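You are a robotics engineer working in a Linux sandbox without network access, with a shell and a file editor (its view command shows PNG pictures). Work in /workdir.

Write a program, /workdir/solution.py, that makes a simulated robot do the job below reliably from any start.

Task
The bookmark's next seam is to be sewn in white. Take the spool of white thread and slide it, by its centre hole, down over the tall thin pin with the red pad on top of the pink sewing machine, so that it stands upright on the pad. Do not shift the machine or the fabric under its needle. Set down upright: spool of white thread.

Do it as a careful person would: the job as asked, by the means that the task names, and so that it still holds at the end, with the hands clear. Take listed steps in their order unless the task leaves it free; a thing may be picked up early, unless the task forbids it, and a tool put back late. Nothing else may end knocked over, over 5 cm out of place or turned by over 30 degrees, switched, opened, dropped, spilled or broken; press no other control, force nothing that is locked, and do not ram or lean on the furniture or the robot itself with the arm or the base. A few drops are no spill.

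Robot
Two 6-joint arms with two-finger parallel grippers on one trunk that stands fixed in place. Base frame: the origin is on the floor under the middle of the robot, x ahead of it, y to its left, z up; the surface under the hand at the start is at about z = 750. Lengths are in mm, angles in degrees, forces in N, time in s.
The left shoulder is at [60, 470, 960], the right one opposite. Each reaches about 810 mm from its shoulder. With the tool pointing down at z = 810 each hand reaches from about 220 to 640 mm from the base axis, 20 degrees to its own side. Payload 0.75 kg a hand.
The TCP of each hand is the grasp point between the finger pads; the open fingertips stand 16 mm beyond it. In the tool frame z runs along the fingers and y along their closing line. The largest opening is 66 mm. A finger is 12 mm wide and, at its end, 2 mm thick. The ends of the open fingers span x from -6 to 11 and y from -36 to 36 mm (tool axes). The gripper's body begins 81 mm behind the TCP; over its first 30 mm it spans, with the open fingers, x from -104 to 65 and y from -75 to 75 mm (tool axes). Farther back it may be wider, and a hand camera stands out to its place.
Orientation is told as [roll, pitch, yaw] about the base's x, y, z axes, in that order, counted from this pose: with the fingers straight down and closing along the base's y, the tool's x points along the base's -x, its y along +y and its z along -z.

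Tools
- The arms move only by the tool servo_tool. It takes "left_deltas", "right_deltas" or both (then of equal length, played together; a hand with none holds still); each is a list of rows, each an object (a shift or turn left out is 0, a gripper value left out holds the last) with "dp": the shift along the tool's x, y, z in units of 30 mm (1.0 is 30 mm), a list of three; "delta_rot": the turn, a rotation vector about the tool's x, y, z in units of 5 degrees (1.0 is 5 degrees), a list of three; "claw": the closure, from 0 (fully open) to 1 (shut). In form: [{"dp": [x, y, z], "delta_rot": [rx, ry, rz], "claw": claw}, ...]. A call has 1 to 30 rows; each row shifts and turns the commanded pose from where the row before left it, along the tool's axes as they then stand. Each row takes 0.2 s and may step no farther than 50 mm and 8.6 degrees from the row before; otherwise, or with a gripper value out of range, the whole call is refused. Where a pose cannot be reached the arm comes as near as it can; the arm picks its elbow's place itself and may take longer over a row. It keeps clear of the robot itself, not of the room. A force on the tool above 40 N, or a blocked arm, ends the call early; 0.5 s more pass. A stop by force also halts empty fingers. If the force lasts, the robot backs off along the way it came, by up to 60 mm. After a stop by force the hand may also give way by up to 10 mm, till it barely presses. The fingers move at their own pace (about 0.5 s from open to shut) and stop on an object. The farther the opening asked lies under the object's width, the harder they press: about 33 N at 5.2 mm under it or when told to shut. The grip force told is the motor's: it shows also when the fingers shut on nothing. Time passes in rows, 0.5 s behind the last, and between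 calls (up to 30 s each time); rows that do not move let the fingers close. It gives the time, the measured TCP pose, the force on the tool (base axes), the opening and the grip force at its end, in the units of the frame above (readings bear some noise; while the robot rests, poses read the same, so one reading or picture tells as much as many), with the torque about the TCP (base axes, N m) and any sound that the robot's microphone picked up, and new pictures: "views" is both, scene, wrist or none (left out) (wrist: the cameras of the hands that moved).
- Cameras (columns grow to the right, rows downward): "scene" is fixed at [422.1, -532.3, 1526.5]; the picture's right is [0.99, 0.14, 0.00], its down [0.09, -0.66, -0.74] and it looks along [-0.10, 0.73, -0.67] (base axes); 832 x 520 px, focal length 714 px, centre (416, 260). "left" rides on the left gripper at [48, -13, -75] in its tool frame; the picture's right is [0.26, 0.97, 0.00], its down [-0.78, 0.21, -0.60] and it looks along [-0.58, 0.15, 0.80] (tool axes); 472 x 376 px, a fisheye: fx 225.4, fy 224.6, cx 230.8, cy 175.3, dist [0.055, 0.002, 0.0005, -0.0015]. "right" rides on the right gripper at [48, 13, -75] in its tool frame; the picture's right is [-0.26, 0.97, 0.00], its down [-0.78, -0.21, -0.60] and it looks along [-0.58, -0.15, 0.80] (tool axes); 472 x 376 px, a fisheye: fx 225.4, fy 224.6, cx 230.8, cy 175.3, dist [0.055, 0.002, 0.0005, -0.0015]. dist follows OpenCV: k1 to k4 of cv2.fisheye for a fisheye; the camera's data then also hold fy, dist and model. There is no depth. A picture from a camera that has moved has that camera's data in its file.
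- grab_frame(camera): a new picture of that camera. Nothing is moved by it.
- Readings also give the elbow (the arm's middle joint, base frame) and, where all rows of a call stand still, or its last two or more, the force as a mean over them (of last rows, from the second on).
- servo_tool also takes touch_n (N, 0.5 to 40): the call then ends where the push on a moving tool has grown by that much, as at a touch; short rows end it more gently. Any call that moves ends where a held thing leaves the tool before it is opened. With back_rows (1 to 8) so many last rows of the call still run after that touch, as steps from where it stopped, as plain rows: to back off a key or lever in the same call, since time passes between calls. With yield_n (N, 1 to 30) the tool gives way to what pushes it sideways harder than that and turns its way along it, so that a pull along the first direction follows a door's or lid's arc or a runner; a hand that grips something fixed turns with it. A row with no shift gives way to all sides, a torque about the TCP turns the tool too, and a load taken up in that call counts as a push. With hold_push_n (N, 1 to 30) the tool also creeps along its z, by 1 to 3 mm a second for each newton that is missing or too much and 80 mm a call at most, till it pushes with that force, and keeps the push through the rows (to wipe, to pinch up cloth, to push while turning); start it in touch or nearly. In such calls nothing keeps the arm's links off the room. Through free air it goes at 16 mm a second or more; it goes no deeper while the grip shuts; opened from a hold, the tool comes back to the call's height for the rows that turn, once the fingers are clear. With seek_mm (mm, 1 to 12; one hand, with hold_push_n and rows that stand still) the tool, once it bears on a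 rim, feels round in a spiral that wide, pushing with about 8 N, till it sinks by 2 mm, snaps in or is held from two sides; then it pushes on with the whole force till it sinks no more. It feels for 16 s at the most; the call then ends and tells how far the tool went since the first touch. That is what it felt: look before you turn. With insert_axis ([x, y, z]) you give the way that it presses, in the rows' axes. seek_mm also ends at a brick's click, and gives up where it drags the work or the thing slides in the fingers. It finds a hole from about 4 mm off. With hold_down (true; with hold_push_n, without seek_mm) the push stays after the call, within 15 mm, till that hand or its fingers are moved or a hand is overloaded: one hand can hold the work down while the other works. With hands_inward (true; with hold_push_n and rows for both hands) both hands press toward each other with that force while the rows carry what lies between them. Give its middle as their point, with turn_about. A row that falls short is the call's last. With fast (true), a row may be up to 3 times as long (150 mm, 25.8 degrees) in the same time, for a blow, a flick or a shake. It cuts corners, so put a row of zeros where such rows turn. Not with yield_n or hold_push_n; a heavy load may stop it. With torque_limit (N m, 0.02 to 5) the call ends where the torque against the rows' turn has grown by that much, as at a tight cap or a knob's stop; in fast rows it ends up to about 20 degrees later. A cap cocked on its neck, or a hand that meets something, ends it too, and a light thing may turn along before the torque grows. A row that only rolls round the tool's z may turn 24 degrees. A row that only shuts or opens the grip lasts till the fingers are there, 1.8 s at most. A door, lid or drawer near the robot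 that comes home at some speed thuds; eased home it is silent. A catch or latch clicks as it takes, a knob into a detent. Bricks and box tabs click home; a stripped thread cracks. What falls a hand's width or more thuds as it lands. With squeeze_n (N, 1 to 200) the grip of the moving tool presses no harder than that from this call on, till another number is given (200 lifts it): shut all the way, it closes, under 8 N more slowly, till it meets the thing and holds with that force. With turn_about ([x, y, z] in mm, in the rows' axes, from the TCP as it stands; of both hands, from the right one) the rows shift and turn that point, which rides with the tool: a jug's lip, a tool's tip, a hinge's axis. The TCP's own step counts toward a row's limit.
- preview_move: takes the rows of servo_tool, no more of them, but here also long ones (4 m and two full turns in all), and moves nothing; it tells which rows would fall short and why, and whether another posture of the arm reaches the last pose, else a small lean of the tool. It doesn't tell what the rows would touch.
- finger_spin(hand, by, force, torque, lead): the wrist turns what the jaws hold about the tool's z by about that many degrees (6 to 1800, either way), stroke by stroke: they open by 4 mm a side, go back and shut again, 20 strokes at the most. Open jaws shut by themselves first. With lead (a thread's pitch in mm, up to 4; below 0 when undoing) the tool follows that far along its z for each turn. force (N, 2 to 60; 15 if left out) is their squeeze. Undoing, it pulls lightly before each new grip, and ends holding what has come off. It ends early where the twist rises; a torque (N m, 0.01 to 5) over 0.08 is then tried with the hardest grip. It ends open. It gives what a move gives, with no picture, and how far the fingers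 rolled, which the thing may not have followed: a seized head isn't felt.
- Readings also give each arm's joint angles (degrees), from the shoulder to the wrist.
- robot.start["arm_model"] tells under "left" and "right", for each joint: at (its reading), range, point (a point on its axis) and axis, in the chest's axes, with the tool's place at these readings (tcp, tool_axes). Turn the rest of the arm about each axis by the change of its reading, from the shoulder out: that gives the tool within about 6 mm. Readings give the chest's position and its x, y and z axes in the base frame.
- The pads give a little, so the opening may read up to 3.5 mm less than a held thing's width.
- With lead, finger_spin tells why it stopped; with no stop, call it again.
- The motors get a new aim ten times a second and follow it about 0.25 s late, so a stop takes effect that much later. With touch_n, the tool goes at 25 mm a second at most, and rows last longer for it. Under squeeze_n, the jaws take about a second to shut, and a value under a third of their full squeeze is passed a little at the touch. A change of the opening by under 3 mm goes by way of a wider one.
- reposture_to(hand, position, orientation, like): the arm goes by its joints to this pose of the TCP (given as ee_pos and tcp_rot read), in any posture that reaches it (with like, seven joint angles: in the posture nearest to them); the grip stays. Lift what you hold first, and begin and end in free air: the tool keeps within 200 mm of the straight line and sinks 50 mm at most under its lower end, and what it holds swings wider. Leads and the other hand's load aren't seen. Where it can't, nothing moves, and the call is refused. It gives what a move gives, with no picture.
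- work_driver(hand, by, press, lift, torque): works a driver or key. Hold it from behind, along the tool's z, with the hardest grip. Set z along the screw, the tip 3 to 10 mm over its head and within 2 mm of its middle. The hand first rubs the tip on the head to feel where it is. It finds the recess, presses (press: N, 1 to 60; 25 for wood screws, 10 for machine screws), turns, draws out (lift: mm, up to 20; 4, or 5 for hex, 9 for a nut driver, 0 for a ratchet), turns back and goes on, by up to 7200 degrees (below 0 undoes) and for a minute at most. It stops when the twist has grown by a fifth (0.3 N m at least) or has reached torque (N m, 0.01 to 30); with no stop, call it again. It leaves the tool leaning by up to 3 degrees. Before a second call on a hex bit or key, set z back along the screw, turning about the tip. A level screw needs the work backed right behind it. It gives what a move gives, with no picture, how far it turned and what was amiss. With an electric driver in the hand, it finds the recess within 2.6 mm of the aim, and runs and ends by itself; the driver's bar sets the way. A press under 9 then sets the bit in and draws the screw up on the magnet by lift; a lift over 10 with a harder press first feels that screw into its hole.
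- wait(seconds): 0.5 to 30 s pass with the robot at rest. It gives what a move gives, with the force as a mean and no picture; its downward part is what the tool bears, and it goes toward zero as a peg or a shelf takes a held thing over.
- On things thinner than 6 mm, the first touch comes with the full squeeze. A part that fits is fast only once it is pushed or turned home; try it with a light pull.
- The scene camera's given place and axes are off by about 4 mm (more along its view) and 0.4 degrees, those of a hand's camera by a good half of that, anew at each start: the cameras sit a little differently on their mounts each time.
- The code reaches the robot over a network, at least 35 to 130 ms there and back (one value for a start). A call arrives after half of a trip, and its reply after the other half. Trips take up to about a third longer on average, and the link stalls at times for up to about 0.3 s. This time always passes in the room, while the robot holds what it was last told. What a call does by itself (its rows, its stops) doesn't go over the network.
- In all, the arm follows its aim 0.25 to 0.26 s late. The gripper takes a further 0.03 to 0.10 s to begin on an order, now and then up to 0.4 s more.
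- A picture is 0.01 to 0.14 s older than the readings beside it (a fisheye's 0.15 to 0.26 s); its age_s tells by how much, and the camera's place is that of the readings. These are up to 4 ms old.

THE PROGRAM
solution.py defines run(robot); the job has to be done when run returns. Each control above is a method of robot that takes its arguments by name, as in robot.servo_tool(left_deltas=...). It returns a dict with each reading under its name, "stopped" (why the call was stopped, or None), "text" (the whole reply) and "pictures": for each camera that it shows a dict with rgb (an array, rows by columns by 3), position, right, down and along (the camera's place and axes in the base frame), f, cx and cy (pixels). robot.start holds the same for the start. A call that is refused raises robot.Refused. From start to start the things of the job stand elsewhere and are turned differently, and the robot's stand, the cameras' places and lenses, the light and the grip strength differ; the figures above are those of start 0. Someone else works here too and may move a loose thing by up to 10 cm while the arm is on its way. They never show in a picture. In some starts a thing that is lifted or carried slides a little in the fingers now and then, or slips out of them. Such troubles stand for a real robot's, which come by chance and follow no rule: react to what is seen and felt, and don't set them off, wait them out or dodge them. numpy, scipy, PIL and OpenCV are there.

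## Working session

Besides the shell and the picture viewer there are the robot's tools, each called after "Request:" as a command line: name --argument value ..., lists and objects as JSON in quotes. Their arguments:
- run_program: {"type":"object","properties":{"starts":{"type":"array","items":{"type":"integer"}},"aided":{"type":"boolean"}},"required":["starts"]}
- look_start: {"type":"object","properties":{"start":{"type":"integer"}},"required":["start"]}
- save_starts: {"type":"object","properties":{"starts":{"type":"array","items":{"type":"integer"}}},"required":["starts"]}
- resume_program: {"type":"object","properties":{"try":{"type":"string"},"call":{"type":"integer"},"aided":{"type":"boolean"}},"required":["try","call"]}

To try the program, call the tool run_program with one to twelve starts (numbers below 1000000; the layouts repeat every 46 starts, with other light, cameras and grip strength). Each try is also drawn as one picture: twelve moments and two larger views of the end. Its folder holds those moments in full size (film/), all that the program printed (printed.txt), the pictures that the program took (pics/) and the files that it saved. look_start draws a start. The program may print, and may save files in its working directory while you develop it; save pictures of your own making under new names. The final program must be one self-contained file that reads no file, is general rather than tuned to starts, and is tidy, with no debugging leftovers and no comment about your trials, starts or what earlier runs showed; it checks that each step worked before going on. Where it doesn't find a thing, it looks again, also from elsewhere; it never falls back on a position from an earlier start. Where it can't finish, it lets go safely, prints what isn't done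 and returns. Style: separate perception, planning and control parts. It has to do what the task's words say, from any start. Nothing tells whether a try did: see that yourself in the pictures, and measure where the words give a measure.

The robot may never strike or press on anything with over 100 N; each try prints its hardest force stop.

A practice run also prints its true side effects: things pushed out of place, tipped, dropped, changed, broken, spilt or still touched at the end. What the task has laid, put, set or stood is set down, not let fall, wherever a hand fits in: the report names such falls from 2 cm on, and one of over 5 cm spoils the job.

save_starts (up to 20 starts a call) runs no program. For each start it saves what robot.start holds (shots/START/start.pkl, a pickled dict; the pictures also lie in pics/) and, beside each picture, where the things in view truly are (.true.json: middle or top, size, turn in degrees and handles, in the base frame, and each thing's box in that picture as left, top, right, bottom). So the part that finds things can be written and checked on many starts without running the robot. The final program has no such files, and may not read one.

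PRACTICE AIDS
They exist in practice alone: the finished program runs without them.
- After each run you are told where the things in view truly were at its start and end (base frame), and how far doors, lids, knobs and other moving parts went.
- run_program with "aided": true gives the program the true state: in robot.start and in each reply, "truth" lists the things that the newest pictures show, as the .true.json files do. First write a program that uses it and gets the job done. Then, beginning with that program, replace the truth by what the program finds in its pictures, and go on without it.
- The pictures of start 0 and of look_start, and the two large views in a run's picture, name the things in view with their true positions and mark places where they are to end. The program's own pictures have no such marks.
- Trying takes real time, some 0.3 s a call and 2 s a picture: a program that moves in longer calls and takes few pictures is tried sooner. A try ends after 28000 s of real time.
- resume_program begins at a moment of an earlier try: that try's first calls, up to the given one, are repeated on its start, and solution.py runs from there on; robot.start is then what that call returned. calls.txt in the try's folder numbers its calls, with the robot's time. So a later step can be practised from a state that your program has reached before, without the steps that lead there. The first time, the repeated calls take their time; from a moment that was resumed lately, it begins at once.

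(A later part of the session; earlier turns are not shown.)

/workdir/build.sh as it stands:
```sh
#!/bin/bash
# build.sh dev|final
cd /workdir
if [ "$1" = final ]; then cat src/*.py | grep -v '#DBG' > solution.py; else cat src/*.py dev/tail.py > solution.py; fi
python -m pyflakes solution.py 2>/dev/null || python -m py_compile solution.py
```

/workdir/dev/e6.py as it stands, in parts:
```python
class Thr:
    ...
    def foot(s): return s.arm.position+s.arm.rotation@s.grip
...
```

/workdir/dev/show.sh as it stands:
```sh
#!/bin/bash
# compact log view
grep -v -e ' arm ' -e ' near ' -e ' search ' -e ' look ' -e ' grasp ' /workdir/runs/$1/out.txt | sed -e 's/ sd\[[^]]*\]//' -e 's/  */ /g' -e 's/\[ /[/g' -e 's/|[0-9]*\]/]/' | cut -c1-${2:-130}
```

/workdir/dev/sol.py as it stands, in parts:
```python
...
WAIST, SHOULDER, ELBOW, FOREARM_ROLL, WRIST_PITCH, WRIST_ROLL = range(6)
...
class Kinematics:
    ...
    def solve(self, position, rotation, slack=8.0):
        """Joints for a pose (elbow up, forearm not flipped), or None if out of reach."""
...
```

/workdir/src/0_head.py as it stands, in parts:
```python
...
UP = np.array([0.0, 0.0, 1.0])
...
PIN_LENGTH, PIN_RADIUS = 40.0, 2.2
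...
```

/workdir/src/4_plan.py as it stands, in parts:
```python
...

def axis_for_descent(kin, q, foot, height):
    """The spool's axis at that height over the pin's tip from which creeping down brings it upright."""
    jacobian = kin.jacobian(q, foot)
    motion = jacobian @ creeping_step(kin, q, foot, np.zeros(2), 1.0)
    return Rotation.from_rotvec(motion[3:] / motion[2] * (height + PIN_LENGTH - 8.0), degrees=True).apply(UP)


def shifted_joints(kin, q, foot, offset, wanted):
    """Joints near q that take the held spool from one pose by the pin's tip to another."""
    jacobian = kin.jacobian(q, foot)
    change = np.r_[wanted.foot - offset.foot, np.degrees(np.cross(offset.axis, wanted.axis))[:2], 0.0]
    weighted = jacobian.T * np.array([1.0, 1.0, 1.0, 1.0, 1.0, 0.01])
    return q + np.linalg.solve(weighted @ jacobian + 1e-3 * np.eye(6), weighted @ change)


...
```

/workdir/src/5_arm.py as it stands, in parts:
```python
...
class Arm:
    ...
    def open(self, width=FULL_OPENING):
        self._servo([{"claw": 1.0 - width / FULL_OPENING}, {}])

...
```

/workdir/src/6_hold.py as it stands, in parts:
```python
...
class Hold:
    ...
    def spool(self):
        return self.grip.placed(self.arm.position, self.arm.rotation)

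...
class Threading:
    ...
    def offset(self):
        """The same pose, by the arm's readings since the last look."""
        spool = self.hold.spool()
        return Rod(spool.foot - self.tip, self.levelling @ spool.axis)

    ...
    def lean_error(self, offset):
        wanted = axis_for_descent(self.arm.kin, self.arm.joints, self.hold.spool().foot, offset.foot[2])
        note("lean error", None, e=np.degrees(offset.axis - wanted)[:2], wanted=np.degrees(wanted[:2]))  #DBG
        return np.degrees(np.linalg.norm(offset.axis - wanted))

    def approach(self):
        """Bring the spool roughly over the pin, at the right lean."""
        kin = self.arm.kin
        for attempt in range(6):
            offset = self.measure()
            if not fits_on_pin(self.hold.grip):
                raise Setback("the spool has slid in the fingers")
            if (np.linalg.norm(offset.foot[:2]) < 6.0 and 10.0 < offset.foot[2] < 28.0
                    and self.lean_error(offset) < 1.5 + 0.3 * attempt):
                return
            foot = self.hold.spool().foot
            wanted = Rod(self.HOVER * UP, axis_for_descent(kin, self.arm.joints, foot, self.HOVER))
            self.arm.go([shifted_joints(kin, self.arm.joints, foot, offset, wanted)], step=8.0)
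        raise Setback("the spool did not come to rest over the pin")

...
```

```bash
cd /workdir && for s in 12 10 26; do echo "== $s"; dev/show.sh 013_start$s 170 | grep -v -e steer -e ' hand ' -e ' watch ' -e ' scene' -e lower; done
```

```text
== 12
[0] room [520.4 3.42 965.18] lean[0.34 0.19] pin.q=0.66 heading=90.38
MACHINE ([514.0, 29.0, 879.0], -90.0, 0)
[3] room [520.53 3.53 965.48] lean[0.31 0.22] pin.q=0.66 heading=90.39
[4] on pad [521.04 2.24 964.77] lean[1.14 3.3 ] spool.q=0.25 miss=1.33 red=0.78
[22] held [293.82 -168.61 777.38] lean[-3.45 -2.76] spool.q=0.57 grip=[13.78 2.89 14.06] lean=51.50 TRUE ([298.0, -167.0, 804.0], 1)
[26] held [488.78 33.99 1031.82] lean[3.06 4.02] spool.q=0.50 grip=[12.22 2.24 14.5 ] lean=50.89 TRUE ([494.0, 42.0, 1053.0], 10)
[28] held [489.12 34.95 1032.64] lean[3.17 4.08] spool.q=0.54 grip=[11.81 3.1 13.6 ] lean=50.93 TRUE ([494.0, 43.0, 1054.0], 10)
[30] fused [-30.28 31.51 26.4 ] lean[6.25 5.85] TRUE ([494.0, 43.0, 1054.0], 10)
[30] SETBACK the spool has slid in the fingers
[35] held [322.63 375.4 1108.6 ] lean[27.93 -10.6 ] spool.q=0.50 grip=[12.28 2.28 15.61] lean=52.63 TRUE ([330.0, 370.0, 1127.0], 34)
[38] held [488.95 35.3 1026.3 ] lean[1.3 -2.25] spool.q=0.55 grip=[13.8 2.48 16.85] lean=55.22 TRUE ([494.0, 42.0, 1046.0], 6)
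[40] held [489.06 34.35 1027.29] lean[1.72 -2.58] spool.q=0.55 grip=[12.56 1.89 16.85] lean=55.74 TRUE ([494.0, 41.0, 1047.0], 6)
[42] fused [-28.91 31.93 21.73] lean[5.52 -0.91] TRUE ([494.0, 41.0, 1047.0], 6)
[44] held [512.52 3.39 1026.05] lean[-8.22 3.34] spool.q=0.52 grip=[13.89 2.38 16.77] lean=55.48 TRUE ([517.0, 13.0, 1045.0], 7)
[46] fused [-2.92 0.2 18.34] lean[-3.11 3.55] TRUE ([517.0, 13.0, 1045.0], 7)
[46] lean error e=[1.01 -0.87] wanted=[-4.12 4.42]
[53] held [515.93 3.71 1015.12] lean[-7.54 2.86] spool.q=0.53 grip=[13.8 2.61 16.71] lean=55.47 TRUE ([520.0, 13.0, 1034.0], 6)
[55] fused [0.16 0.82 6.78] lean[-3.13 4.66] TRUE ([521.0, 13.0, 1034.0], 6)
[55] lean error e=[-0.05 1.43] wanted=[-3.07 3.23]
[71] held [516.05 2.54 1001.78] lean[-7.04 1.84] spool.q=0.54 grip=[14.2 2.55 16.74] lean=55.19 TRUE ([521.0, 12.0, 1021.0], 5)
[73] fused [0.24 -0.26 -7.18] lean[-3.07 3.18] TRUE ([521.0, 12.0, 1021.0], 5)
[81] held [516.11 2.49 990.65] lean[-5.93 0.69] spool.q=0.54 grip=[14.25 2.77 16.63] lean=55.76 TRUE ([521.0, 11.0, 1010.0], 4)
[83] fused [0.66 -0.63 -19.18] lean[-2.24 2.6 ] TRUE ([521.0, 11.0, 1010.0], 4)
[96] held [516.89 2.86 970.57] lean[-4.28 -2.16] spool.q=0.48 grip=[13.65 2.98 16.69] lean=56.77 TRUE ([522.0, 11.0, 990.0], 1)
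[96] down [1.43 -0.27 -39.26] lean[-0.59 -0.25] load=3.35
[100] on pad [513.03 6.35 971.59] lean[-4.46 -1.46] spool.q=0.48 miss=1.05 red=0.04
real 188s cpu 22s
== 10
[0] room [576.35 51.21 963.56] lean[0.06 0.21] pin.q=0.49 heading=89.08
[3] room [576.28 51.27 963.6 ] lean[-0.04 0.21] pin.q=0.48 heading=89.08
[4] on pad [574.16 49.21 964.82] lean[-0.14 1.92] spool.q=0.32 miss=3.33 red=0.66
MACHINE ([564.0, 79.0, 879.0], -90.0, 0)
[10] SETBACK the spool is no longer where it was
[13] on pad [579.06 53.37 963.78] lean[-3.53 -4.52] spool.q=0.33 miss=3.29 red=0.66
[28] held [461.43 -184.08 789.47] lean[3.44 1.68] spool.q=0.53 grip=[-5.33 -1.97 24.27] lean=-11.34 TRUE ([460.0, -176.0, 811.0], 1)
[31] held [340.72 -369.91 1110.52] lean[-29.78 -9.64] spool.q=0.54 grip=[-5.17 -2.37 24.2 ] lean=-11.40 TRUE ([327.0, -370.0, 1135.0], 36)
[32] relay above=(array([59.41, 53.51, 52.93, -11.82, 74.93, -87.48]), array([380.35, -5.6 , 750. ])) spots=[(np.float64(2.4), array([440., -7.])), (np.float64(1.9), arra
[35] held [378.56 -4.33 783.56] lean[0.03 0.1 ] spool.q=0.53 grip=[-5.56 -2.75 24.27] lean=-11.18 TRUE ([371.0, 3.0, 808.0], 1)
[61] on pad [575.71 49.47 965.05] lean[-2.62 1.83] spool.q=0.34 miss=2.49 red=0.66
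[74] held [381.62 8.3 785. ] lean[1.92 1.34] spool.q=0.68 grip=[20.73 1.29 13.14] lean=54.68 TRUE ([373.0, 7.0, 808.0], 0)
[77] held [541.19 78.75 1024.22] lean[-0.26 0.06] spool.q=0.65 grip=[20.71 1.35 13.24] lean=54.64 TRUE ([534.0, 78.0, 1047.0], 3)
[79] held [542.12 78.55 1024.55] lean[-0.28 0.06] spool.q=0.65 grip=[19.98 1.8 13.76] lean=54.62 TRUE ([535.0, 78.0, 1047.0], 3)
[81] fused [-36.02 16.73 22.85] lean[-0.18 -2.36] TRUE ([535.0, 78.0, 1047.0], 3)
[83] held [577.34 65.45 1019.71] lean[-4.76 6.03] spool.q=0.63 grip=[20.81 1.12 13.68] lean=54.32 TRUE ([567.0, 66.0, 1042.0], 7)
[85] fused [-2.77 5.57 15.11] lean[-2.31 2.95] TRUE ([567.0, 66.0, 1042.0], 7)
[87] held [579.2 59.01 1023.2 ] lean[-6.52 6.92] spool.q=0.59 grip=[20.91 1.15 13.28] lean=54.46 TRUE ([568.0, 60.0, 1045.0], 9)
[89] fused [-0.26 -1.91 19.27] lean[-6.29 3.59] TRUE ([568.0, 60.0, 1045.0], 9)
[89] lean error e=[-1.64 -0.17] wanted=[-4.66 3.76]
[95] held [578.86 61.07 1007.65] lean[-5.54 5.14] spool.q=0.63 grip=[20.74 1.06 13.37] lean=54.38 TRUE ([569.0, 61.0, 1029.0], 7)
[97] fused [-0.47 0.09 -0. ] lean[-4.74 1.71] TRUE ([569.0, 61.0, 1029.0], 7)
[97] lean error e=[-2.01 -0.5 ] wanted=[-2.73 2.21]
[104] held [579.49 61.03 1001.28] lean[-5.28 5. ] spool.q=0.63 grip=[20.46 1.32 13.58] lean=54.26 TRUE ([569.0, 61.0, 1023.0], 7)
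[106] fused [-0.78 0.4 -5.44] lean[-5.03 1.87] TRUE ([569.0, 61.0, 1023.0], 7)
[114] held [580.72 60.43 987.65] lean[-4.62 4.39] spool.q=0.65 grip=[20.82 1.23 13.33] lean=54.26 TRUE ([571.0, 60.0, 1009.0], 6)
[116] fused [1.19 -0.28 -18.63] lean[-4.6 1.83] TRUE ([571.0, 60.0, 1009.0], 6)
[131] held [580.53 60.96 967.68] lean[-0.33 1.44] spool.q=0.59 grip=[20.83 1.19 12.6 ] lean=57.27 TRUE ([572.0, 60.0, 990.0], 1)
[131] down [1. 0.25 -38.6 ] lean[-0.29 -1.11] load=3.12
[135] on pad [579.9 60.4 966.99] lean[3.44 1.1 ] spool.q=0.60 miss=0.87 red=0.04
real 223s cpu 21s
== 26
[0] room [518.81 58.55 966.14] lean[-0.34 -0.05] pin.q=0.56 heading=90.44
MACHINE ([514.0, 79.0, 879.0], -90.0, 0)
[3] room [518.87 58.41 966.26] lean[-0.37 -0.01] pin.q=0.51 heading=90.42
[4] on pad [515.25 57.35 967.13] lean[-4.78 0.15] spool.q=0.09 miss=4.09 red=0.52
[12] SETBACK the spool is no longer where it was
[15] on pad [515.26 57.32 967.16] lean[-4.88 0.31] spool.q=0.09 miss=4.09 red=0.52
[30] held [216.23 52.72 787.51] lean[2.36 -0.58] spool.q=0.68 grip=[12.66 1.2 21.87] lean=27.64 TRUE ([214.0, 53.0, 804.0], 1)
[33] held [323.17 371.79 1095.9 ] lean[9.17 -2.95] spool.q=0.64 grip=[13.95 0.26 23.19] lean=30.07 TRUE ([329.0, 371.0, 1117.0], 9)
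[34] relay above=(array([-58.09, 27.67, 107.56, -3.06, 14.72, 4.72]), array([323.98, 41.97, 750. ])) spots=[(np.float64(0.1), array([384., -3.])), (np.float64(0.2), array
[36] held [324.06 41.22 787.31] lean[-0.18 0.18] spool.q=0.68 grip=[13.38 0.03 23.21] lean=29.85 TRUE ([318.0, 33.0, 809.0], 2)
[64] on pad [520.8 57.2 962.93] lean[-1.39 -4.04] spool.q=0.10 miss=4.18 red=0.53
[77] held [328.77 44.16 782.6 ] lean[2.25 -0.63] spool.q=0.65 grip=[20.64 -0.24 14.51] lean=50.78 TRUE ([319.0, 34.0, 805.0], 1)
[80] held [484.15 87.79 1025.59] lean[0.75 0.09] spool.q=0.54 grip=[20.8 -0.33 14.55] lean=51.02 TRUE ([481.0, 80.0, 1049.0], 3)
[82] held [485.55 87.55 1026.78] lean[0.79 -0.75] spool.q=0.55 grip=[19.15 0.46 14.73] lean=51.62 TRUE ([482.0, 80.0, 1050.0], 3)
[84] fused [-44.33 21.27 32.91] lean[2.29 -5.41] TRUE ([482.0, 80.0, 1050.0], 3)
[86] held [528.09 76.85 1012.51] lean[-6.57 9.05] spool.q=0.57 grip=[20.67 0.11 14.57] lean=51.01 TRUE ([520.0, 71.0, 1036.0], 12)
[88] fused [-1.37 8.79 15.23] lean[-9.39 7.78] TRUE ([520.0, 71.0, 1035.0], 12)
[90] held [527.97 69.25 1016.7 ] lean[-1.88 5.52] spool.q=0.59 grip=[20.98 -0.72 14.34] lean=50.93 TRUE ([523.0, 63.0, 1040.0], 6)
[92] fused [2.78 0.51 19.42] lean[-3.9 2.74] TRUE ([523.0, 63.0, 1040.0], 6)
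[92] lean error e=[0.71 -1.21] wanted=[-4.61 3.94]
[98] held [524.96 68.34 1004.11] lean[0.02 4.05] spool.q=0.57 grip=[20.95 -0.23 14.39] lean=50.91 TRUE ([521.0, 62.0, 1027.0], 3)
[100] fused [-1.15 0.19 0.88] lean[-4.95 2.79] TRUE ([521.0, 62.0, 1027.0], 3)
[100] lean error e=[-2.13 0.38] wanted=[-2.82 2.41]
MACHINE ([515.0, 79.0, 879.0], -90.0, 0)
MACHINE ([514.0, 79.0, 879.0], -90.0, 0)
[111] held [526.24 67.61 994.27] lean[0.87 3.95] spool.q=0.56 grip=[20.78 -0.51 14.56] lean=50.86 TRUE ([522.0, 61.0, 1017.0], 3)
[113] fused [-0.96 -0.64 -8.53] lean[-3.74 1.55] TRUE ([522.0, 61.0, 1017.0], 3)
MACHINE ([515.0, 79.0, 879.0], -90.0, 0)
[120] held [526.26 68.47 981.09] lean[2.28 2.32] spool.q=0.55 grip=[21.14 -0.41 14.43] lean=51.60 TRUE ([523.0, 61.0, 1004.0], 1)
[122] fused [0.86 0.14 -24.91] lean[-1.5 1.52] TRUE ([523.0, 61.0, 1004.0], 1)
MACHINE ([514.0, 79.0, 879.0], -90.0, 0)
[134] held [526.02 67.87 966.84] lean[2.87 2. ] spool.q=0.55 grip=[20.74 -0.5 14.31] lean=50.54 TRUE ([523.0, 60.0, 990.0], 1)
[134] down [0.62 -0.46 -39.16] lean[-0.92 1.2 ] load=2.65
[138] on pad [524.18 67.21 966.48] lean[2.12 1.88] spool.q=0.52 miss=1.72 red=0.05
real 234s cpu 24s
```

```bash
cd /workdir && python - <<'EOF'
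import re
p='src/4_plan.py';s=open(p).read()
old=s[s.index('def axis_for_descent'):s.index('def shifted_joints')]
new='''def axis_for_descent(kin, q, foot, place):
    """The spool's axis, at that place from the pin's tip, from which creeping down the pin brings it upright."""
    jacobian = kin.jacobian(q, foot)[:, [WAIST, SHOULDER, WRIST_PITCH]]
    change = np.linalg.solve(jacobian[:3], (10.0 - PIN_LENGTH) * UP - place)
    return Rotation.from_rotvec(-jacobian[3:] @ change, degrees=True).apply(UP)


'''
open(p,'w').write(s.replace(old,new))
p='src/6_hold.py';s=open(p).read()
s=s.replace("self.hold.spool().foot, offset.foot[2])","self.hold.spool().foot, offset.foot)")
s=s.replace("axis_for_descent(kin, self.arm.joints, foot, self.HOVER))","axis_for_descent(kin, self.arm.joints, foot, self.HOVER * UP))")
open(p,'w').write(s)
EOF
./build.sh dev
```

```text
(no output)
```

Request:
run_program --starts '[64,65,66,67,68,69,70,71,74,75,77,78]' --aided true

```text
start 64: the program ran to its end; ended at 115 s after 83 calls; force stops 0; side effects: none; picture: runs/014_start64/film.png
truly, at the start (base frame, mm): spool of white thread middle [327.0, -68.0, 771.0], turned -22.0 degrees; spool pin top [522.0, 60.0, 969.0], turned -90.0 degrees; thread tension knob middle [466.0, 100.0, 924.0], turned to 135.0 degrees (shut 0.0, open 270.0); spindle cap middle [467.0, 51.0, 925.0], turned -90.0 degrees; top thread bobbin middle [475.0, 51.0, 924.0], turned -90.0 degrees; sewing light button middle [485.0, 8.0, 930.0], slid to -0.0 (shut 0.0, open 2.0); bobbin winder spindle middle [522.0, 18.0, 974.0], turned to -0.0 degrees (shut 0.0, open 360.0); speed switch middle [478.0, -1.0, 905.0], slid to 0.0 (shut 0.0, open 10.0); handwheel middle [516.0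, -43.0, 908.0], turned to -0.0 degrees (shut 0.0, open 360.0); start and stop button middle [471.0, 0.0, 854.0], slid to -0.0 (shut 0.0, open 2.0); sewing machine middle [514.0, 79.0, 879.0], turned -90.0 degrees; bobbin cover middle [484.0, 130.0, 802.0], slid to 0.0 (shut 0.0, open 34.0); presser foot lever middle [558.0, 127.0, 859.0], turned to -0.0 degrees (shut 0.0, open 75.0); presser foot middle [525.0, 129.0, 820.0], slid to 0.5 (shut 0.0, open 7.0); lint brush middle [441.0, -116.0, 754.0], turned -82.0 degrees; dotted fabric piece middle [511.0, 164.0, 802.0], its own corners [[467.0, 205.0, 795.0], [467.0, 123.0, 804.0], [555.0, 123.0, 804.0], [554.0, 204.0, 790.0]], 96% lying open
truly, at the end (base frame, mm): spool of white thread middle [521.0, 60.0, 990.0], turned 3.0 degrees; spool pin top [522.0, 60.0, 969.0], turned -90.0 degrees; thread take-up lever middle [488.0, 117.0, 942.0], turned to 0.2 degrees (shut 0.0, open 60.0); thread tension knob middle [466.0, 100.0, 924.0], turned to 135.0 degrees (shut 0.0, open 270.0); spindle cap middle [467.0, 51.0, 925.0], turned -90.0 degrees; top thread bobbin middle [475.0, 51.0, 924.0], turned -90.0 degrees; checked cotton middle [545.0, -425.0, 764.0], its own corners [[462.0, -322.0, 768.0], [459.0, -516.0, 763.0], [616.0, -523.0, 763.0], [619.0, -329.0, 764.0]], 100% lying open; dotted fabric piece middle [511.0, 164.0, 802.0], its own corners [[467.0, 205.0, 794.0], [467.0, 123.0, 804.0], [555.0, 123.0, 804.0], [554.0, 204.0, 790.0]], 97% lying open; wool pressing mat middle [540.0, -420.0, 756.0], turned -90.0 degrees; floral fabric piece middle [512.0, 165.0, 800.0], its own corners [[468.0, 204.0, 788.0], [468.0, 124.0, 803.0], [556.0, 124.0, 803.0], [556.0, 205.0, 788.0]], 98% lying open; presser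 foot lever middle [558.0, 127.0, 859.0], turned to -0.0 degrees (shut 0.0, open 75.0); bobbin winder spindle middle [522.0, 18.0, 974.0], turned to 0.0 degrees (shut 0.0, open 360.0); bobbin cover middle [484.0, 130.0, 802.0], slid to 0.0 (shut 0.0, open 34.0); handwheel middle [516.0, -43.0, 908.0], turned to 0.0 degrees (shut 0.0, open 360.0); presser foot middle [525.0, 129.0, 820.0], slid to 0.5 (shut 0.0, open 7.0); sewing light button middle [485.0, 8.0, 930.0], slid to -0.0 (shut 0.0, open 2.0)
truly, parts that move: thread tension knob turns from 0 (shut) to 270 (open) degrees: 135 at the start, 135 to 135 on the way, 135 at the end; sewing light button slides from 0 (shut) to 2 (open) mm: -0 at the start, -0 to -0 on the way, -0 at the end; bobbin winder spindle turns from 0 (shut) to 360 (open) degrees: -0 at the start, -0 to -0 on the way, 0 at the end; speed switch slides from 0 (shut) to 10 (open) mm: 0 at the start, 0 to 0 on the way, 0 at the end; handwheel turns from 0 (shut) to 360 (open) degrees: -0 at the start, -0 to -0 on the way, 0 at the end; start and stop button slides from 0 (shut) to 2 (open) mm: -0 at the start, -0 to -0 on the way, -0 at the end; bobbin cover slides from 0 (shut) to 34 (open) mm: 0 at the start, 0 to 0 on the way, 0 at the end; presser foot lever turns from 0 (shut) to 75 (open) degrees: -0 at the start, -0 to -0 on the way, -0 at the end
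Done: the spool of white thread stands on the pad, over the pin.

start 65: the program ran to its end; ended at 213 s after 87 calls; force stops 0; side effects: none; picture: runs/014_start65/film.png
truly, at the start (base frame, mm): spool of white thread middle [271.0, -38.0, 771.0], turned 124.0 degrees; spool pin top [522.0, 60.0, 969.0], turned -90.0 degrees; thread tension knob middle [466.0, 100.0, 924.0], turned to 135.0 degrees (shut 0.0, open 270.0); spindle cap middle [467.0, 51.0, 925.0], turned -90.0 degrees; top thread bobbin middle [475.0, 51.0, 924.0], turned -90.0 degrees; bobbin winder spindle middle [522.0, 18.0, 974.0], turned to -0.0 degrees (shut 0.0, open 360.0); handwheel middle [516.0, -43.0, 908.0], turned to -0.0 degrees (shut 0.0, open 360.0); start and stop button middle [471.0, 0.0, 854.0], slid to -0.0 (shut 0.0, open 2.0); bobbin cover middle [484.0, 130.0, 802.0], slid to 0.0 (shut 0.0, open 34.0); presser foot lever middle [558.0, 127.0, 859.0], turned to -0.0 degrees (shut 0.0, open 75.0); sewing machine middle [514.0, 79.0, 879.0], turned -90.0 degrees; presser foot middle [525.0, 129.0, 820.0], slid to 0.5 (shut 0.0, open 7.0); dotted fabric piece middle [511.0, 164.0, 802.0], its own corners [[467.0, 205.0, 795.0], [467.0, 123.0, 804.0], [555.0, 123.0, 804.0], [554.0, 204.0, 790.0]], 96% lying open; floral fabric piece middle [512.0, 165.0, 800.0], its own corners [[468.0, 204.0, 788.0], [468.0, 124.0, 803.0], [556.0, 124.0, 803.0], [556.0, 205.0, 789.0]], 98% lying open; lint brush middle [441.0, -116.0, 754.0], turned -82.0 degrees
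truly, at the end (base frame, mm): spool of white thread middle [271.0, -38.0, 771.0], turned 124.0 degrees; spool pin top [522.0, 60.0, 969.0], turned -90.0 degrees; thread tension knob middle [466.0, 100.0, 924.0], turned to 135.0 degrees (shut 0.0, open 270.0); spindle cap middle [467.0, 51.0, 925.0], turned -90.0 degrees; top thread bobbin middle [475.0, 51.0, 924.0], turned -90.0 degrees; needle bar middle [520.0, 129.0, 854.0], slid to 0.1 (shut 0.0, open 15.0); checked cotton middle [545.0, -425.0, 764.0], its own corners [[462.0, -322.0, 768.0], [459.0, -516.0, 763.0], [616.0, -523.0, 763.0], [619.0, -329.0, 764.0]], 100% lying open; wool pressing mat middle [540.0, -420.0, 756.0], turned -90.0 degrees; dotted fabric piece middle [511.0, 164.0, 802.0], its own corners [[467.0, 205.0, 795.0], [467.0, 123.0, 804.0], [555.0, 123.0, 804.0], [554.0, 204.0, 790.0]], 96% lying open; floral fabric piece middle [512.0, 165.0, 800.0], its own corners [[468.0, 204.0, 788.0], [468.0, 124.0, 803.0], [556.0, 124.0, 803.0], [556.0, 205.0, 789.0]], 98% lying open; presser foot lever middle [558.0, 127.0, 859.0], turned to -0.0 degrees (shut 0.0, open 75.0); handwheel middle [516.0, -43.0, 908.0], turned to -0.0 degrees (shut 0.0, open 360.0); bobbin winder spindle middle [522.0, 18.0, 974.0], turned to -0.0 degrees (shut 0.0, open 360.0); bobbin cover middle [484.0, 130.0, 802.0], slid to 0.0 (shut 0.0, open 34.0); presser foot middle [525.0, 129.0, 820.0], slid to 0.5 (shut 0.0, open 7.0)
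truly, parts that move: thread tension knob turns from 0 (shut) to 270 (open) degrees: 135 at the start, 135 to 135 on the way, 135 at the end; bobbin winder spindle turns from 0 (shut) to 360 (open) degrees: -0 at the start, -0 to -0 on the way, -0 at the end; handwheel turns from 0 (shut) to 360 (open) degrees: -0 at the start, -0 to -0 on the way, -0 at the end; start and stop button slides from 0 (shut) to 2 (open) mm: -0 at the start, -0 to -0 on the way, -0 at the end; bobbin cover slides from 0 (shut) to 34 (open) mm: 0 at the start, 0 to 0 on the way, 0 at the end; presser foot lever turns from 0 (shut) to 75 (open) degrees: -0 at the start, -0 to -0 on the way, -0 at the end; presser foot slides from 0 (shut) to 7 (open) mm: 0.5 at the start, 0.5 to 0.5 on the way, 0.5 at the end; needle bar slides from 0 (shut) to 15 (open) mm: 0.1 at the start, 0.1 to 0.1 on the way, 0.1 at the end
Trying again: the spool is no longer where it was
Trying again: the spool is no longer where it was
Trying again: the spool is no longer where it was
Trying again: the spool is no longer where it was
Trying again: the spool is no longer where it was
Trying again: the spool is no longer where it was
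Trying again: the spool is no longer where it was
Trying again: the spool is no longer where it was
Trying again: the spool is no longer where it was
Trying again: the spool is no longer where it was
Trying again: the spool is no longer where it was
Trying again: the spool is no longer where it was
Not done: the spool of white thread is not on the pin, as too many attempts failed

start 66: the program ran to its end; ended at 101 s after 85 calls; force stops 0; side effects: none; picture: runs/014_start66/film.png
truly, at the start (base frame, mm): spool of white thread middle [421.0, -78.0, 771.0], turned -22.0 degrees; spool pin top [572.0, 60.0, 969.0], turned -90.0 degrees; thread tension knob middle [516.0, 100.0, 924.0], turned to 135.0 degrees (shut 0.0, open 270.0); spindle cap middle [517.0, 51.0, 925.0], turned -90.0 degrees; top thread bobbin middle [525.0, 51.0, 924.0], turned -90.0 degrees; sewing light button middle [535.0, 8.0, 930.0], slid to -0.0 (shut 0.0, open 2.0); bobbin winder spindle middle [572.0, 18.0, 974.0], turned to -0.0 degrees (shut 0.0, open 360.0); speed switch middle [528.0, -1.0, 905.0], slid to 0.0 (shut 0.0, open 10.0); handwheel middle [566.0, -43.0, 908.0], turned to -0.0 degrees (shut 0.0, open 360.0); start and stop button middle [521.0, 0.0, 854.0], slid to -0.0 (shut 0.0, open 2.0); bobbin cover middle [535.0, 130.0, 802.0], slid to 0.0 (shut 0.0, open 34.0); sewing machine middle [564.0, 79.0, 879.0], turned -90.0 degrees; presser foot lever middle [608.0, 127.0, 859.0], turned to -0.0 degrees (shut 0.0, open 75.0); presser foot middle [575.0, 129.0, 820.0], slid to 0.5 (shut 0.0, open 7.0); dotted fabric piece middle [561.0, 164.0, 802.0], its own corners [[517.0, 205.0, 795.0], [517.0, 123.0, 804.0], [605.0, 123.0, 804.0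], [605.0, 204.0, 790.0]], 96% lying open; floral fabric piece middle [562.0, 165.0, 800.0], its own corners [[518.0, 204.0, 788.0], [518.0, 124.0, 803.0], [606.0, 124.0, 803.0], [606.0, 204.0, 789.0]], 98% lying open
truly, at the end (base frame, mm): spool of white thread middle [572.0, 59.0, 990.0], turned -5.0 degrees; spool pin top [572.0, 60.0, 969.0], turned -90.0 degrees; thread take-up lever middle [538.0, 117.0, 942.0], turned to 0.1 degrees (shut 0.0, open 60.0); thread tension knob middle [516.0, 100.0, 924.0], turned to 135.0 degrees (shut 0.0, open 270.0); spindle cap middle [517.0, 51.0, 925.0], turned -90.0 degrees; top thread bobbin middle [525.0, 51.0, 924.0], turned -90.0 degrees; dotted fabric piece middle [561.0, 164.0, 802.0], its own corners [[517.0, 205.0, 795.0], [517.0, 123.0, 804.0], [605.0, 123.0, 804.0], [605.0, 204.0, 790.0]], 96% lying open
truly, parts that move: thread tension knob turns from 0 (shut) to 270 (open) degrees: 135 at the start, 135 to 135 on the way, 135 at the end; sewing light button slides from 0 (shut) to 2 (open) mm: -0 at the start, -0 to -0 on the way, -0 at the end; bobbin winder spindle turns from 0 (shut) to 360 (open) degrees: -0 at the start, -0 to -0 on the way, -0 at the end; speed switch slides from 0 (shut) to 10 (open) mm: 0 at the start, 0 to 0 on the way, 0 at the end; handwheel turns from 0 (shut) to 360 (open) degrees: -0 at the start, -0 to -0 on the way, -0 at the end; start and stop button slides from 0 (shut) to 2 (open) mm: -0 at the start, -0 to -0 on the way, -0 at the end; bobbin cover slides from 0 (shut) to 34 (open) mm: 0 at the start, 0 to 0 on the way, 0 at the end; presser foot lever turns from 0 (shut) to 75 (open) degrees: -0 at the start, -0 to -0 on the way, -0 at the end
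Done: the spool of white thread stands on the pad, over the pin.

start 67: the program ran to its end; ended at 109 s after 86 calls; force stops 0; side effects: none; picture: runs/014_start67/film.png
truly, at the start (base frame, mm): spool of white thread middle [354.0, -151.0, 771.0], turned 88.0 degrees; spool pin top [522.0, 60.0, 969.0], turned -90.0 degrees; thread tension knob middle [466.0, 100.0, 924.0], turned to 135.0 degrees (shut 0.0, open 270.0); spindle cap middle [467.0, 51.0, 925.0], turned -90.0 degrees; top thread bobbin middle [475.0, 51.0, 924.0], turned -90.0 degrees; sewing light button middle [485.0, 8.0, 930.0], slid to -0.0 (shut 0.0, open 2.0); bobbin winder spindle middle [522.0, 18.0, 974.0], turned to -0.0 degrees (shut 0.0, open 360.0); handwheel middle [516.0, -43.0, 908.0], turned to -0.0 degrees (shut 0.0, open 360.0); start and stop button middle [471.0, 0.0, 854.0], slid to -0.0 (shut 0.0, open 2.0); sewing machine middle [514.0, 79.0, 879.0], turned -90.0 degrees; bobbin cover middle [485.0, 130.0, 802.0], slid to 0.0 (shut 0.0, open 34.0); presser foot lever middle [558.0, 127.0, 859.0], turned to -0.0 degrees (shut 0.0, open 75.0); lint brush middle [441.0, -116.0, 754.0], turned -82.0 degrees; presser foot middle [525.0, 129.0, 820.0], slid to 0.5 (shut 0.0, open 7.0); dotted fabric piece middle [511.0, 164.0, 802.0], its own corners [[467.0, 205.0, 795.0], [467.0, 123.0, 804.0], [555.0, 123.0, 804.0], [555.0, 204.0, 790.0]], 96% lying open; floral fabric piece middle [512.0, 165.0, 800.0], its own corners [[468.0, 204.0, 788.0], [468.0, 124.0, 803.0], [556.0, 124.0, 803.0], [556.0, 204.0, 789.0]], 98% lying open
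truly, at the end (base frame, mm): spool of white thread middle [522.0, 59.0, 990.0], turned 106.0 degrees; spool pin top [522.0, 60.0, 969.0], turned -90.0 degrees; thread take-up lever middle [488.0, 117.0, 942.0], turned to 0.2 degrees (shut 0.0, open 60.0); thread tension knob middle [466.0, 100.0, 924.0], turned to 135.0 degrees (shut 0.0, open 270.0); spindle cap middle [467.0, 51.0, 925.0], turned -90.0 degrees; top thread bobbin middle [475.0, 51.0, 924.0], turned -90.0 degrees; checked cotton middle [545.0, -425.0, 764.0], its own corners [[462.0, -322.0, 768.0], [459.0, -516.0, 763.0], [616.0, -523.0, 763.0], [619.0, -329.0, 764.0]], 100% lying open; dotted fabric piece middle [511.0, 164.0, 802.0], its own corners [[467.0, 205.0, 794.0], [467.0, 123.0, 804.0], [555.0, 123.0, 804.0], [554.0, 204.0, 789.0]], 98% lying open; floral fabric piece middle [512.0, 165.0, 800.0], its own corners [[468.0, 204.0, 788.0], [468.0, 124.0, 803.0], [556.0, 124.0, 803.0], [556.0, 204.0, 788.0]], 98% lying open; wool pressing mat middle [540.0, -420.0, 756.0], turned -90.0 degrees; presser foot lever middle [558.0, 127.0, 859.0], turned to -0.0 degrees (shut 0.0, open 75.0); bobbin winder spindle middle [522.0, 18.0, 974.0], turned to -0.0 degrees (shut 0.0, open 360.0); bobbin cover middle [485.0, 130.0, 802.0], slid to 0.0 (shut 0.0, open 34.0); presser foot middle [525.0, 129.0, 820.0], slid to 0.5 (shut 0.0, open 7.0); handwheel middle [516.0, -43.0, 908.0], turned to -0.0 degrees (shut 0.0, open 360.0); sewing light button middle [485.0, 8.0, 930.0], slid to -0.0 (shut 0.0, open 2.0)
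truly, parts that move: thread tension knob turns from 0 (shut) to 270 (open) degrees: 135 at the start, 135 to 135 on the way, 135 at the end; sewing light button slides from 0 (shut) to 2 (open) mm: -0 at the start, -0 to -0 on the way, -0 at the end; bobbin winder spindle turns from 0 (shut) to 360 (open) degrees: -0 at the start, -0 to -0 on the way, -0 at the end; handwheel turns from 0 (shut) to 360 (open) degrees: -0 at the start, -0 to -0 on the way, -0 at the end; start and stop button slides from 0 (shut) to 2 (open) mm: -0 at the start, -0 to -0 on the way, -0 at the end; bobbin cover slides from 0 (shut) to 34 (open) mm: 0 at the start, 0 to 0 on the way, 0 at the end; presser foot lever turns from 0 (shut) to 75 (open) degrees: -0 at the start, -0 to -0 on the way, -0 at the end; presser foot slides from 0 (shut) to 7 (open) mm: 0.5 at the start, 0.5 to 0.5 on the way, 0.5 at the end
Done: the spool of white thread stands on the pad, over the pin.

start 68: the program ran to its end; ended at 106 s after 80 calls; force stops 0; side effects: none; picture: runs/014_start68/film.png
truly, at the start (base frame, mm): spool of white thread middle [287.0, -147.0, 771.0], turned 72.0 degrees; spool pin top [522.0, 60.0, 969.0], turned -90.0 degrees; thread tension knob middle [466.0, 100.0, 924.0], turned to 135.0 degrees (shut 0.0, open 270.0); spindle cap middle [467.0, 51.0, 925.0], turned -90.0 degrees; top thread bobbin middle [475.0, 51.0, 924.0], turned -90.0 degrees; sewing light button middle [485.0, 8.0, 930.0], slid to -0.0 (shut 0.0, open 2.0); bobbin winder spindle middle [522.0, 18.0, 974.0], turned to -0.0 degrees (shut 0.0, open 360.0); handwheel middle [516.0, -43.0, 908.0], turned to -0.0 degrees (shut 0.0, open 360.0); start and stop button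 middle [471.0, 0.0, 854.0], slid to -0.0 (shut 0.0, open 2.0); sewing machine middle [514.0, 79.0, 879.0], turned -90.0 degrees; bobbin cover middle [484.0, 130.0, 802.0], slid to 0.0 (shut 0.0, open 34.0); lint brush middle [441.0, -116.0, 754.0], turned -82.0 degrees; presser foot lever middle [558.0, 127.0, 859.0], turned to -0.0 degrees (shut 0.0, open 75.0); presser foot middle [525.0, 129.0, 820.0], slid to 0.5 (shut 0.0, open 7.0); dotted fabric piece middle [511.0, 164.0, 802.0], its own corners [[467.0, 205.0, 795.0], [467.0, 123.0, 804.0], [555.0, 123.0, 804.0], [554.0, 204.0, 790.0]], 96% lying open
truly, at the end (base frame, mm): spool of white thread middle [522.0, 60.0, 990.0], turned 122.0 degrees; spool pin top [523.0, 60.0, 969.0], turned -90.0 degrees; thread take-up lever middle [488.0, 118.0, 942.0], turned to 0.2 degrees (shut 0.0, open 60.0); thread tension knob middle [467.0, 100.0, 924.0], turned to 135.0 degrees (shut 0.0, open 270.0); spindle cap middle [467.0, 51.0, 925.0], turned -90.0 degrees; top thread bobbin middle [476.0, 51.0, 924.0], turned -90.0 degrees; checked cotton middle [545.0, -425.0, 764.0], its own corners [[462.0, -322.0, 768.0], [459.0, -516.0, 763.0], [616.0, -523.0, 763.0], [619.0, -329.0, 764.0]], 100% lying open; dotted fabric piece middle [511.0, 165.0, 802.0], its own corners [[467.0, 205.0, 794.0], [467.0, 123.0, 804.0], [555.0, 123.0, 804.0], [554.0, 204.0, 790.0]], 99% lying open; floral fabric piece middle [512.0, 165.0, 800.0], its own corners [[468.0, 204.0, 788.0], [468.0, 124.0, 803.0], [556.0, 124.0, 803.0], [556.0, 205.0, 789.0]], 99% lying open; wool pressing mat middle [540.0, -420.0, 756.0], turned -90.0 degrees; presser foot lever middle [558.0, 128.0, 859.0], turned to -0.0 degrees (shut 0.0, open 75.0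); bobbin winder spindle middle [523.0, 18.0, 974.0], turned to -0.0 degrees (shut 0.0, open 360.0); bobbin cover middle [485.0, 130.0, 802.0], slid to 0.0 (shut 0.0, open 34.0); presser foot middle [525.0, 129.0, 820.0], slid to 0.5 (shut 0.0, open 7.0); handwheel middle [517.0, -43.0, 908.0], turned to -0.0 degrees (shut 0.0, open 360.0); sewing light button middle [486.0, 8.0, 930.0], slid to -0.0 (shut 0.0, open 2.0)
truly, parts that move: thread tension knob turns from 0 (shut) to 270 (open) degrees: 135 at the start, 135 to 135 on the way, 135 at the end; sewing light button slides from 0 (shut) to 2 (open) mm: -0 at the start, -0 to -0 on the way, -0 at the end; bobbin winder spindle turns from 0 (shut) to 360 (open) degrees: -0 at the start, -0 to -0 on the way, -0 at the end; handwheel turns from 0 (shut) to 360 (open) degrees: -0 at the start, -0 to -0 on the way, -0 at the end; start and stop button slides from 0 (shut) to 2 (open) mm: -0 at the start, -0 to -0 on the way, -0 at the end; bobbin cover slides from 0 (shut) to 34 (open) mm: 0 at the start, 0 to 0 on the way, 0 at the end; presser foot lever turns from 0 (shut) to 75 (open) degrees: -0 at the start, -0 to -0 on the way, -0 at the end; presser foot slides from 0 (shut) to 7 (open) mm: 0.5 at the start, 0.5 to 0.6 on the way, 0.5 at the end
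Done: the spool of white thread stands on the pad, over the pin.

start 69: the program ran to its end; ended at 129 s after 92 calls; force stops 0; side effects: none; picture: runs/014_start69/film.png
truly, at the start (base frame, mm): spool of white thread middle [301.0, 21.0, 771.0], turned 12.0 degrees; spool pin top [472.0, 60.0, 969.0], turned -90.0 degrees; thread tension knob middle [416.0, 100.0, 924.0], turned to 135.0 degrees (shut 0.0, open 270.0); spindle cap middle [417.0, 51.0, 925.0], turned -90.0 degrees; top thread bobbin middle [425.0, 51.0, 924.0], turned -90.0 degrees; bobbin winder spindle middle [472.0, 18.0, 974.0], turned to -0.0 degrees (shut 0.0, open 360.0); sewing light button middle [435.0, 8.0, 930.0], slid to -0.0 (shut 0.0, open 2.0); speed switch middle [428.0, -1.0, 905.0], slid to 0.0 (shut 0.0, open 10.0); handwheel middle [466.0, -43.0, 908.0], turned to -0.0 degrees (shut 0.0, open 360.0); start and stop button middle [421.0, 0.0, 854.0], slid to -0.0 (shut 0.0, open 2.0); presser foot lever middle [508.0, 127.0, 859.0], turned to -0.0 degrees (shut 0.0, open 75.0); sewing machine middle [464.0, 79.0, 879.0], turned -90.0 degrees; bobbin cover middle [434.0, 130.0, 802.0], slid to 0.0 (shut 0.0, open 34.0); presser foot middle [475.0, 129.0, 820.0], slid to 0.5 (shut 0.0, open 7.0); dotted fabric piece middle [461.0, 164.0, 802.0], its own corners [[417.0, 205.0, 795.0], [417.0, 123.0, 804.0], [505.0, 123.0, 804.0], [504.0, 204.0, 790.0]], 96% lying open; floral fabric piece middle [462.0, 165.0, 800.0], its own corners [[418.0, 204.0, 788.0], [418.0, 124.0, 803.0], [506.0, 124.0, 803.0], [506.0, 205.0, 789.0]], 98% lying open
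truly, at the end (base frame, mm): spool of white thread middle [472.0, 60.0, 990.0], turned 60.0 degrees; spool pin top [472.0, 60.0, 969.0], turned -90.0 degrees; thread take-up lever middle [438.0, 117.0, 942.0], turned to 0.1 degrees (shut 0.0, open 60.0); thread tension knob middle [416.0, 100.0, 924.0], turned to 135.0 degrees (shut 0.0, open 270.0); spindle cap middle [417.0, 51.0, 925.0], turned -90.0 degrees; top thread bobbin middle [425.0, 51.0, 924.0], turned -90.0 degrees; presser foot lever middle [508.0, 127.0, 859.0], turned to -0.0 degrees (shut 0.0, open 75.0); handwheel middle [466.0, -43.0, 908.0], turned to -0.0 degrees (shut 0.0, open 360.0); dotted fabric piece middle [461.0, 164.0, 802.0], its own corners [[417.0, 205.0, 795.0], [417.0, 123.0, 804.0], [505.0, 123.0, 804.0], [504.0, 204.0, 789.0]], 97% lying open; floral fabric piece middle [462.0, 165.0, 800.0], its own corners [[418.0, 204.0, 788.0], [418.0, 124.0, 803.0], [506.0, 124.0, 803.0], [506.0, 204.0, 788.0]], 98% lying open; checked cotton middle [495.0, -425.0, 764.0], its own corners [[412.0, -322.0, 768.0], [409.0, -516.0, 763.0], [566.0, -523.0, 763.0], [569.0, -329.0, 764.0]], 100% lying open; bobbin winder spindle middle [472.0, 18.0, 974.0], turned to -0.0 degrees (shut 0.0, open 360.0); wool pressing mat middle [490.0, -420.0, 756.0], turned -90.0 degrees; bobbin cover middle [435.0, 130.0, 802.0], slid to 0.0 (shut 0.0, open 34.0); sewing light button middle [435.0, 8.0, 930.0], slid to -0.0 (shut 0.0, open 2.0); pin dish middle [530.0, 430.0, 756.0], turned -90.0 degrees
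truly, parts that move: thread tension knob turns from 0 (shut) to 270 (open) degrees: 135 at the start, 135 to 135 on the way, 135 at the end; bobbin winder spindle turns from 0 (shut) to 360 (open) degrees: -0 at the start, -0 to -0 on the way, -0 at the end; sewing light button slides from 0 (shut) to 2 (open) mm: -0 at the start, -0 to -0 on the way, -0 at the end; speed switch slides from 0 (shut) to 10 (open) mm: 0 at the start, 0 to 0 on the way, 0 at the end; handwheel turns from 0 (shut) to 360 (open) degrees: -0 at the start, -0 to -0 on the way, -0 at the end; start and stop button slides from 0 (shut) to 2 (open) mm: -0 at the start, -0 to -0 on the way, -0 at the end; presser foot lever turns from 0 (shut) to 75 (open) degrees: -0 at the start, -0 to -0 on the way, -0 at the end; bobbin cover slides from 0 (shut) to 34 (open) mm: 0 at the start, 0 to 0 on the way, 0 at the end
Trying again: the spool is no longer where it was
Done: the spool of white thread stands on the pad, over the pin.

start 70: the program ran to its end; ended at 100 s after 83 calls; force stops 0; side effects: none; picture: runs/014_start70/film.png
truly, at the start (base frame, mm): spool of white thread middle [315.0, -10.0, 771.0], turned -64.0 degrees; spool pin top [522.0, 60.0, 969.0], turned -90.0 degrees; thread tension knob middle [466.0, 100.0, 924.0], turned to 135.0 degrees (shut 0.0, open 270.0); spindle cap middle [467.0, 51.0, 925.0], turned -90.0 degrees; top thread bobbin middle [475.0, 51.0, 924.0], turned -90.0 degrees; bobbin winder spindle middle [522.0, 18.0, 974.0], turned to -0.0 degrees (shut 0.0, open 360.0); handwheel middle [516.0, -43.0, 908.0], turned to -0.0 degrees (shut 0.0, open 360.0); start and stop button middle [471.0, 0.0, 854.0], slid to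 -0.0 (shut 0.0, open 2.0); bobbin cover middle [485.0, 130.0, 802.0], slid to 0.0 (shut 0.0, open 34.0); presser foot lever middle [558.0, 127.0, 859.0], turned to -0.0 degrees (shut 0.0, open 75.0); sewing machine middle [514.0, 79.0, 879.0], turned -90.0 degrees; presser foot middle [525.0, 129.0, 820.0], slid to 0.5 (shut 0.0, open 7.0); dotted fabric piece middle [511.0, 164.0, 802.0], its own corners [[467.0, 205.0, 795.0], [467.0, 123.0, 804.0], [555.0, 123.0, 804.0], [555.0, 204.0, 790.0]], 96% lying open; floral fabric piece middle [512.0, 165.0, 800.0], its own corners [[468.0, 204.0, 788.0], [468.0, 124.0, 803.0], [556.0, 124.0, 803.0], [556.0, 204.0, 789.0]], 98% lying open; lint brush middle [441.0, -116.0, 754.0], turned -82.0 degrees
truly, at the end (base frame, mm): spool of white thread middle [523.0, 60.0, 990.0], turned -51.0 degrees; spool pin top [522.0, 60.0, 969.0], turned -90.0 degrees; thread take-up lever middle [488.0, 117.0, 941.0], turned to 0.3 degrees (shut 0.0, open 60.0); thread tension knob middle [466.0, 100.0, 924.0], turned to 135.0 degrees (shut 0.0, open 270.0); spindle cap middle [467.0, 51.0, 925.0], turned -90.0 degrees; top thread bobbin middle [475.0, 51.0, 924.0], turned -90.0 degrees; checked cotton middle [545.0, -425.0, 764.0], its own corners [[462.0, -322.0, 768.0], [459.0, -516.0, 763.0], [616.0, -523.0, 763.0], [619.0, -329.0, 764.0]], 100% lying open; dotted fabric piece middle [511.0, 164.0, 802.0], its own corners [[467.0, 205.0, 794.0], [467.0, 123.0, 804.0], [555.0, 123.0, 804.0], [554.0, 204.0, 790.0]], 97% lying open; floral fabric piece middle [512.0, 165.0, 800.0], its own corners [[468.0, 204.0, 788.0], [468.0, 124.0, 803.0], [556.0, 124.0, 803.0], [556.0, 204.0, 788.0]], 98% lying open; wool pressing mat middle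 [540.0, -420.0, 756.0], turned -90.0 degrees; presser foot lever middle [558.0, 127.0, 859.0], turned to -0.0 degrees (shut 0.0, open 75.0); bobbin winder spindle middle [522.0, 18.0, 974.0], turned to -0.0 degrees (shut 0.0, open 360.0); bobbin cover middle [485.0, 130.0, 802.0], slid to 0.0 (shut 0.0, open 34.0); handwheel middle [516.0, -43.0, 908.0], turned to -0.0 degrees (shut 0.0, open 360.0); presser foot middle [525.0, 129.0, 820.0], slid to 0.5 (shut 0.0, open 7.0); sewing light button middle [485.0, 8.0, 930.0], slid to -0.0 (shut 0.0, open 2.0)
truly, parts that move: thread tension knob turns from 0 (shut) to 270 (open) degrees: 135 at the start, 135 to 135 on the way, 135 at the end; bobbin winder spindle turns from 0 (shut) to 360 (open) degrees: -0 at the start, -0 to -0 on the way, -0 at the end; handwheel turns from 0 (shut) to 360 (open) degrees: -0 at the start, -0 to -0 on the way, -0 at the end; start and stop button slides from 0 (shut) to 2 (open) mm: -0 at the start, -0 to -0 on the way, -0 at the end; bobbin cover slides from 0 (shut) to 34 (open) mm: 0 at the start, 0 to 0 on the way, 0 at the end; presser foot lever turns from 0 (shut) to 75 (open) degrees: -0 at the start, -0 to -0 on the way, -0 at the end; presser foot slides from 0 (shut) to 7 (open) mm: 0.5 at the start, 0.5 to 0.5 on the way, 0.5 at the end; sewing light button slides from 0 (shut) to 2 (open) mm: -0 at the start, -0 to -0 on the way, -0 at the end
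Done: the spool of white thread stands on the pad, over the pin.

start 71: the program ran to its end; ended at 102 s after 85 calls; force stops 0; side effects: none; picture: runs/014_start71/film.png
truly, at the start (base frame, mm): spool of white thread middle [386.0, -15.0, 771.0], turned 178.0 degrees; spool pin top [522.0, 60.0, 969.0], turned -90.0 degrees; thread tension knob middle [466.0, 100.0, 924.0], turned to 135.0 degrees (shut 0.0, open 270.0); spindle cap middle [467.0, 51.0, 925.0], turned -90.0 degrees; top thread bobbin middle [475.0, 51.0, 924.0], turned -90.0 degrees; bobbin winder spindle middle [522.0, 18.0, 974.0], turned to -0.0 degrees (shut 0.0, open 360.0); sewing light button middle [485.0, 8.0, 930.0], slid to -0.0 (shut 0.0, open 2.0); handwheel middle [516.0, -43.0, 908.0], turned to -0.0 degrees (shut 0.0, open 360.0); start and stop button middle [471.0, 0.0, 854.0], slid to -0.0 (shut 0.0, open 2.0); presser foot lever middle [558.0, 127.0, 859.0], turned to -0.0 degrees (shut 0.0, open 75.0); bobbin cover middle [484.0, 130.0, 802.0], slid to 0.0 (shut 0.0, open 34.0); sewing machine middle [514.0, 79.0, 879.0], turned -90.0 degrees; presser foot middle [525.0, 129.0, 820.0], slid to 0.5 (shut 0.0, open 7.0); dotted fabric piece middle [511.0, 164.0, 802.0], its own corners [[467.0, 205.0, 795.0], [467.0, 123.0, 804.0], [555.0, 123.0, 804.0], [554.0, 204.0, 790.0]], 96% lying open; floral fabric piece middle [512.0, 165.0, 800.0], its own corners [[468.0, 204.0, 788.0], [468.0, 124.0, 803.0], [556.0, 124.0, 803.0], [556.0, 205.0, 789.0]], 98% lying open; lint brush middle [441.0, -116.0, 754.0], turned -82.0 degrees
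truly, at the end (base frame, mm): spool of white thread middle [522.0, 59.0, 990.0], turned -174.0 degrees; spool pin top [522.0, 60.0, 969.0], turned -90.0 degrees; thread take-up lever middle [488.0, 117.0, 941.0], turned to 0.4 degrees (shut 0.0, open 60.0); thread tension knob middle [466.0, 100.0, 924.0], turned to 135.0 degrees (shut 0.0, open 270.0); spindle cap middle [467.0, 51.0, 925.0], turned -90.0 degrees; top thread bobbin middle [475.0, 51.0, 924.0], turned -90.0 degrees; checked cotton middle [545.0, -425.0, 764.0], its own corners [[462.0, -322.0, 768.0], [459.0, -516.0, 763.0], [616.0, -523.0, 763.0], [619.0, -329.0, 764.0]], 100% lying open; dotted fabric piece middle [511.0, 164.0, 802.0], its own corners [[467.0, 205.0, 794.0], [467.0, 123.0, 804.0], [555.0, 123.0, 804.0], [554.0, 204.0, 789.0]], 96% lying open; floral fabric piece middle [512.0, 165.0, 800.0], its own corners [[468.0, 204.0, 788.0], [468.0, 124.0, 803.0], [556.0, 124.0, 803.0], [556.0, 204.0, 788.0]], 98% lying open; wool pressing mat middle [540.0, -420.0, 756.0], turned -90.0 degrees; presser foot lever middle [558.0, 127.0, 859.0], turned to -0.0 degrees (shut 0.0, open 75.0); bobbin winder spindle middle [522.0, 18.0, 974.0], turned to 0.0 degrees (shut 0.0, open 360.0); bobbin cover middle [484.0, 130.0, 802.0], slid to 0.0 (shut 0.0, open 34.0); presser foot middle [525.0, 129.0, 820.0], slid to 0.5 (shut 0.0, open 7.0); handwheel middle [516.0, -43.0, 908.0], turned to 0.0 degrees (shut 0.0, open 360.0); sewing light button middle [485.0, 8.0, 930.0], slid to -0.0 (shut 0.0, open 2.0)
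truly, parts that move: thread tension knob turns from 0 (shut) to 270 (open) degrees: 135 at the start, 135 to 135 on the way, 135 at the end; bobbin winder spindle turns from 0 (shut) to 360 (open) degrees: -0 at the start, -0 to -0 on the way, 0 at the end; sewing light button slides from 0 (shut) to 2 (open) mm: -0 at the start, -0 to -0 on the way, -0 at the end; handwheel turns from 0 (shut) to 360 (open) degrees: -0 at the start, -0 to -0 on the way, 0 at the end; start and stop button slides from 0 (shut) to 2 (open) mm: -0 at the start, -0 to -0 on the way, -0 at the end; presser foot lever turns from 0 (shut) to 75 (open) degrees: -0 at the start, -0 to -0 on the way, -0 at the end; bobbin cover slides from 0 (shut) to 34 (open) mm: 0 at the start, 0 to 0 on the way, 0 at the end; presser foot slides from 0 (shut) to 7 (open) mm: 0.5 at the start, 0.5 to 0.5 on the way, 0.5 at the end
Done: the spool of white thread stands on the pad, over the pin.

start 74: the program ran to its end; ended at 104 s after 82 calls; force stops 0; side effects: none; picture: runs/014_start74/film.png
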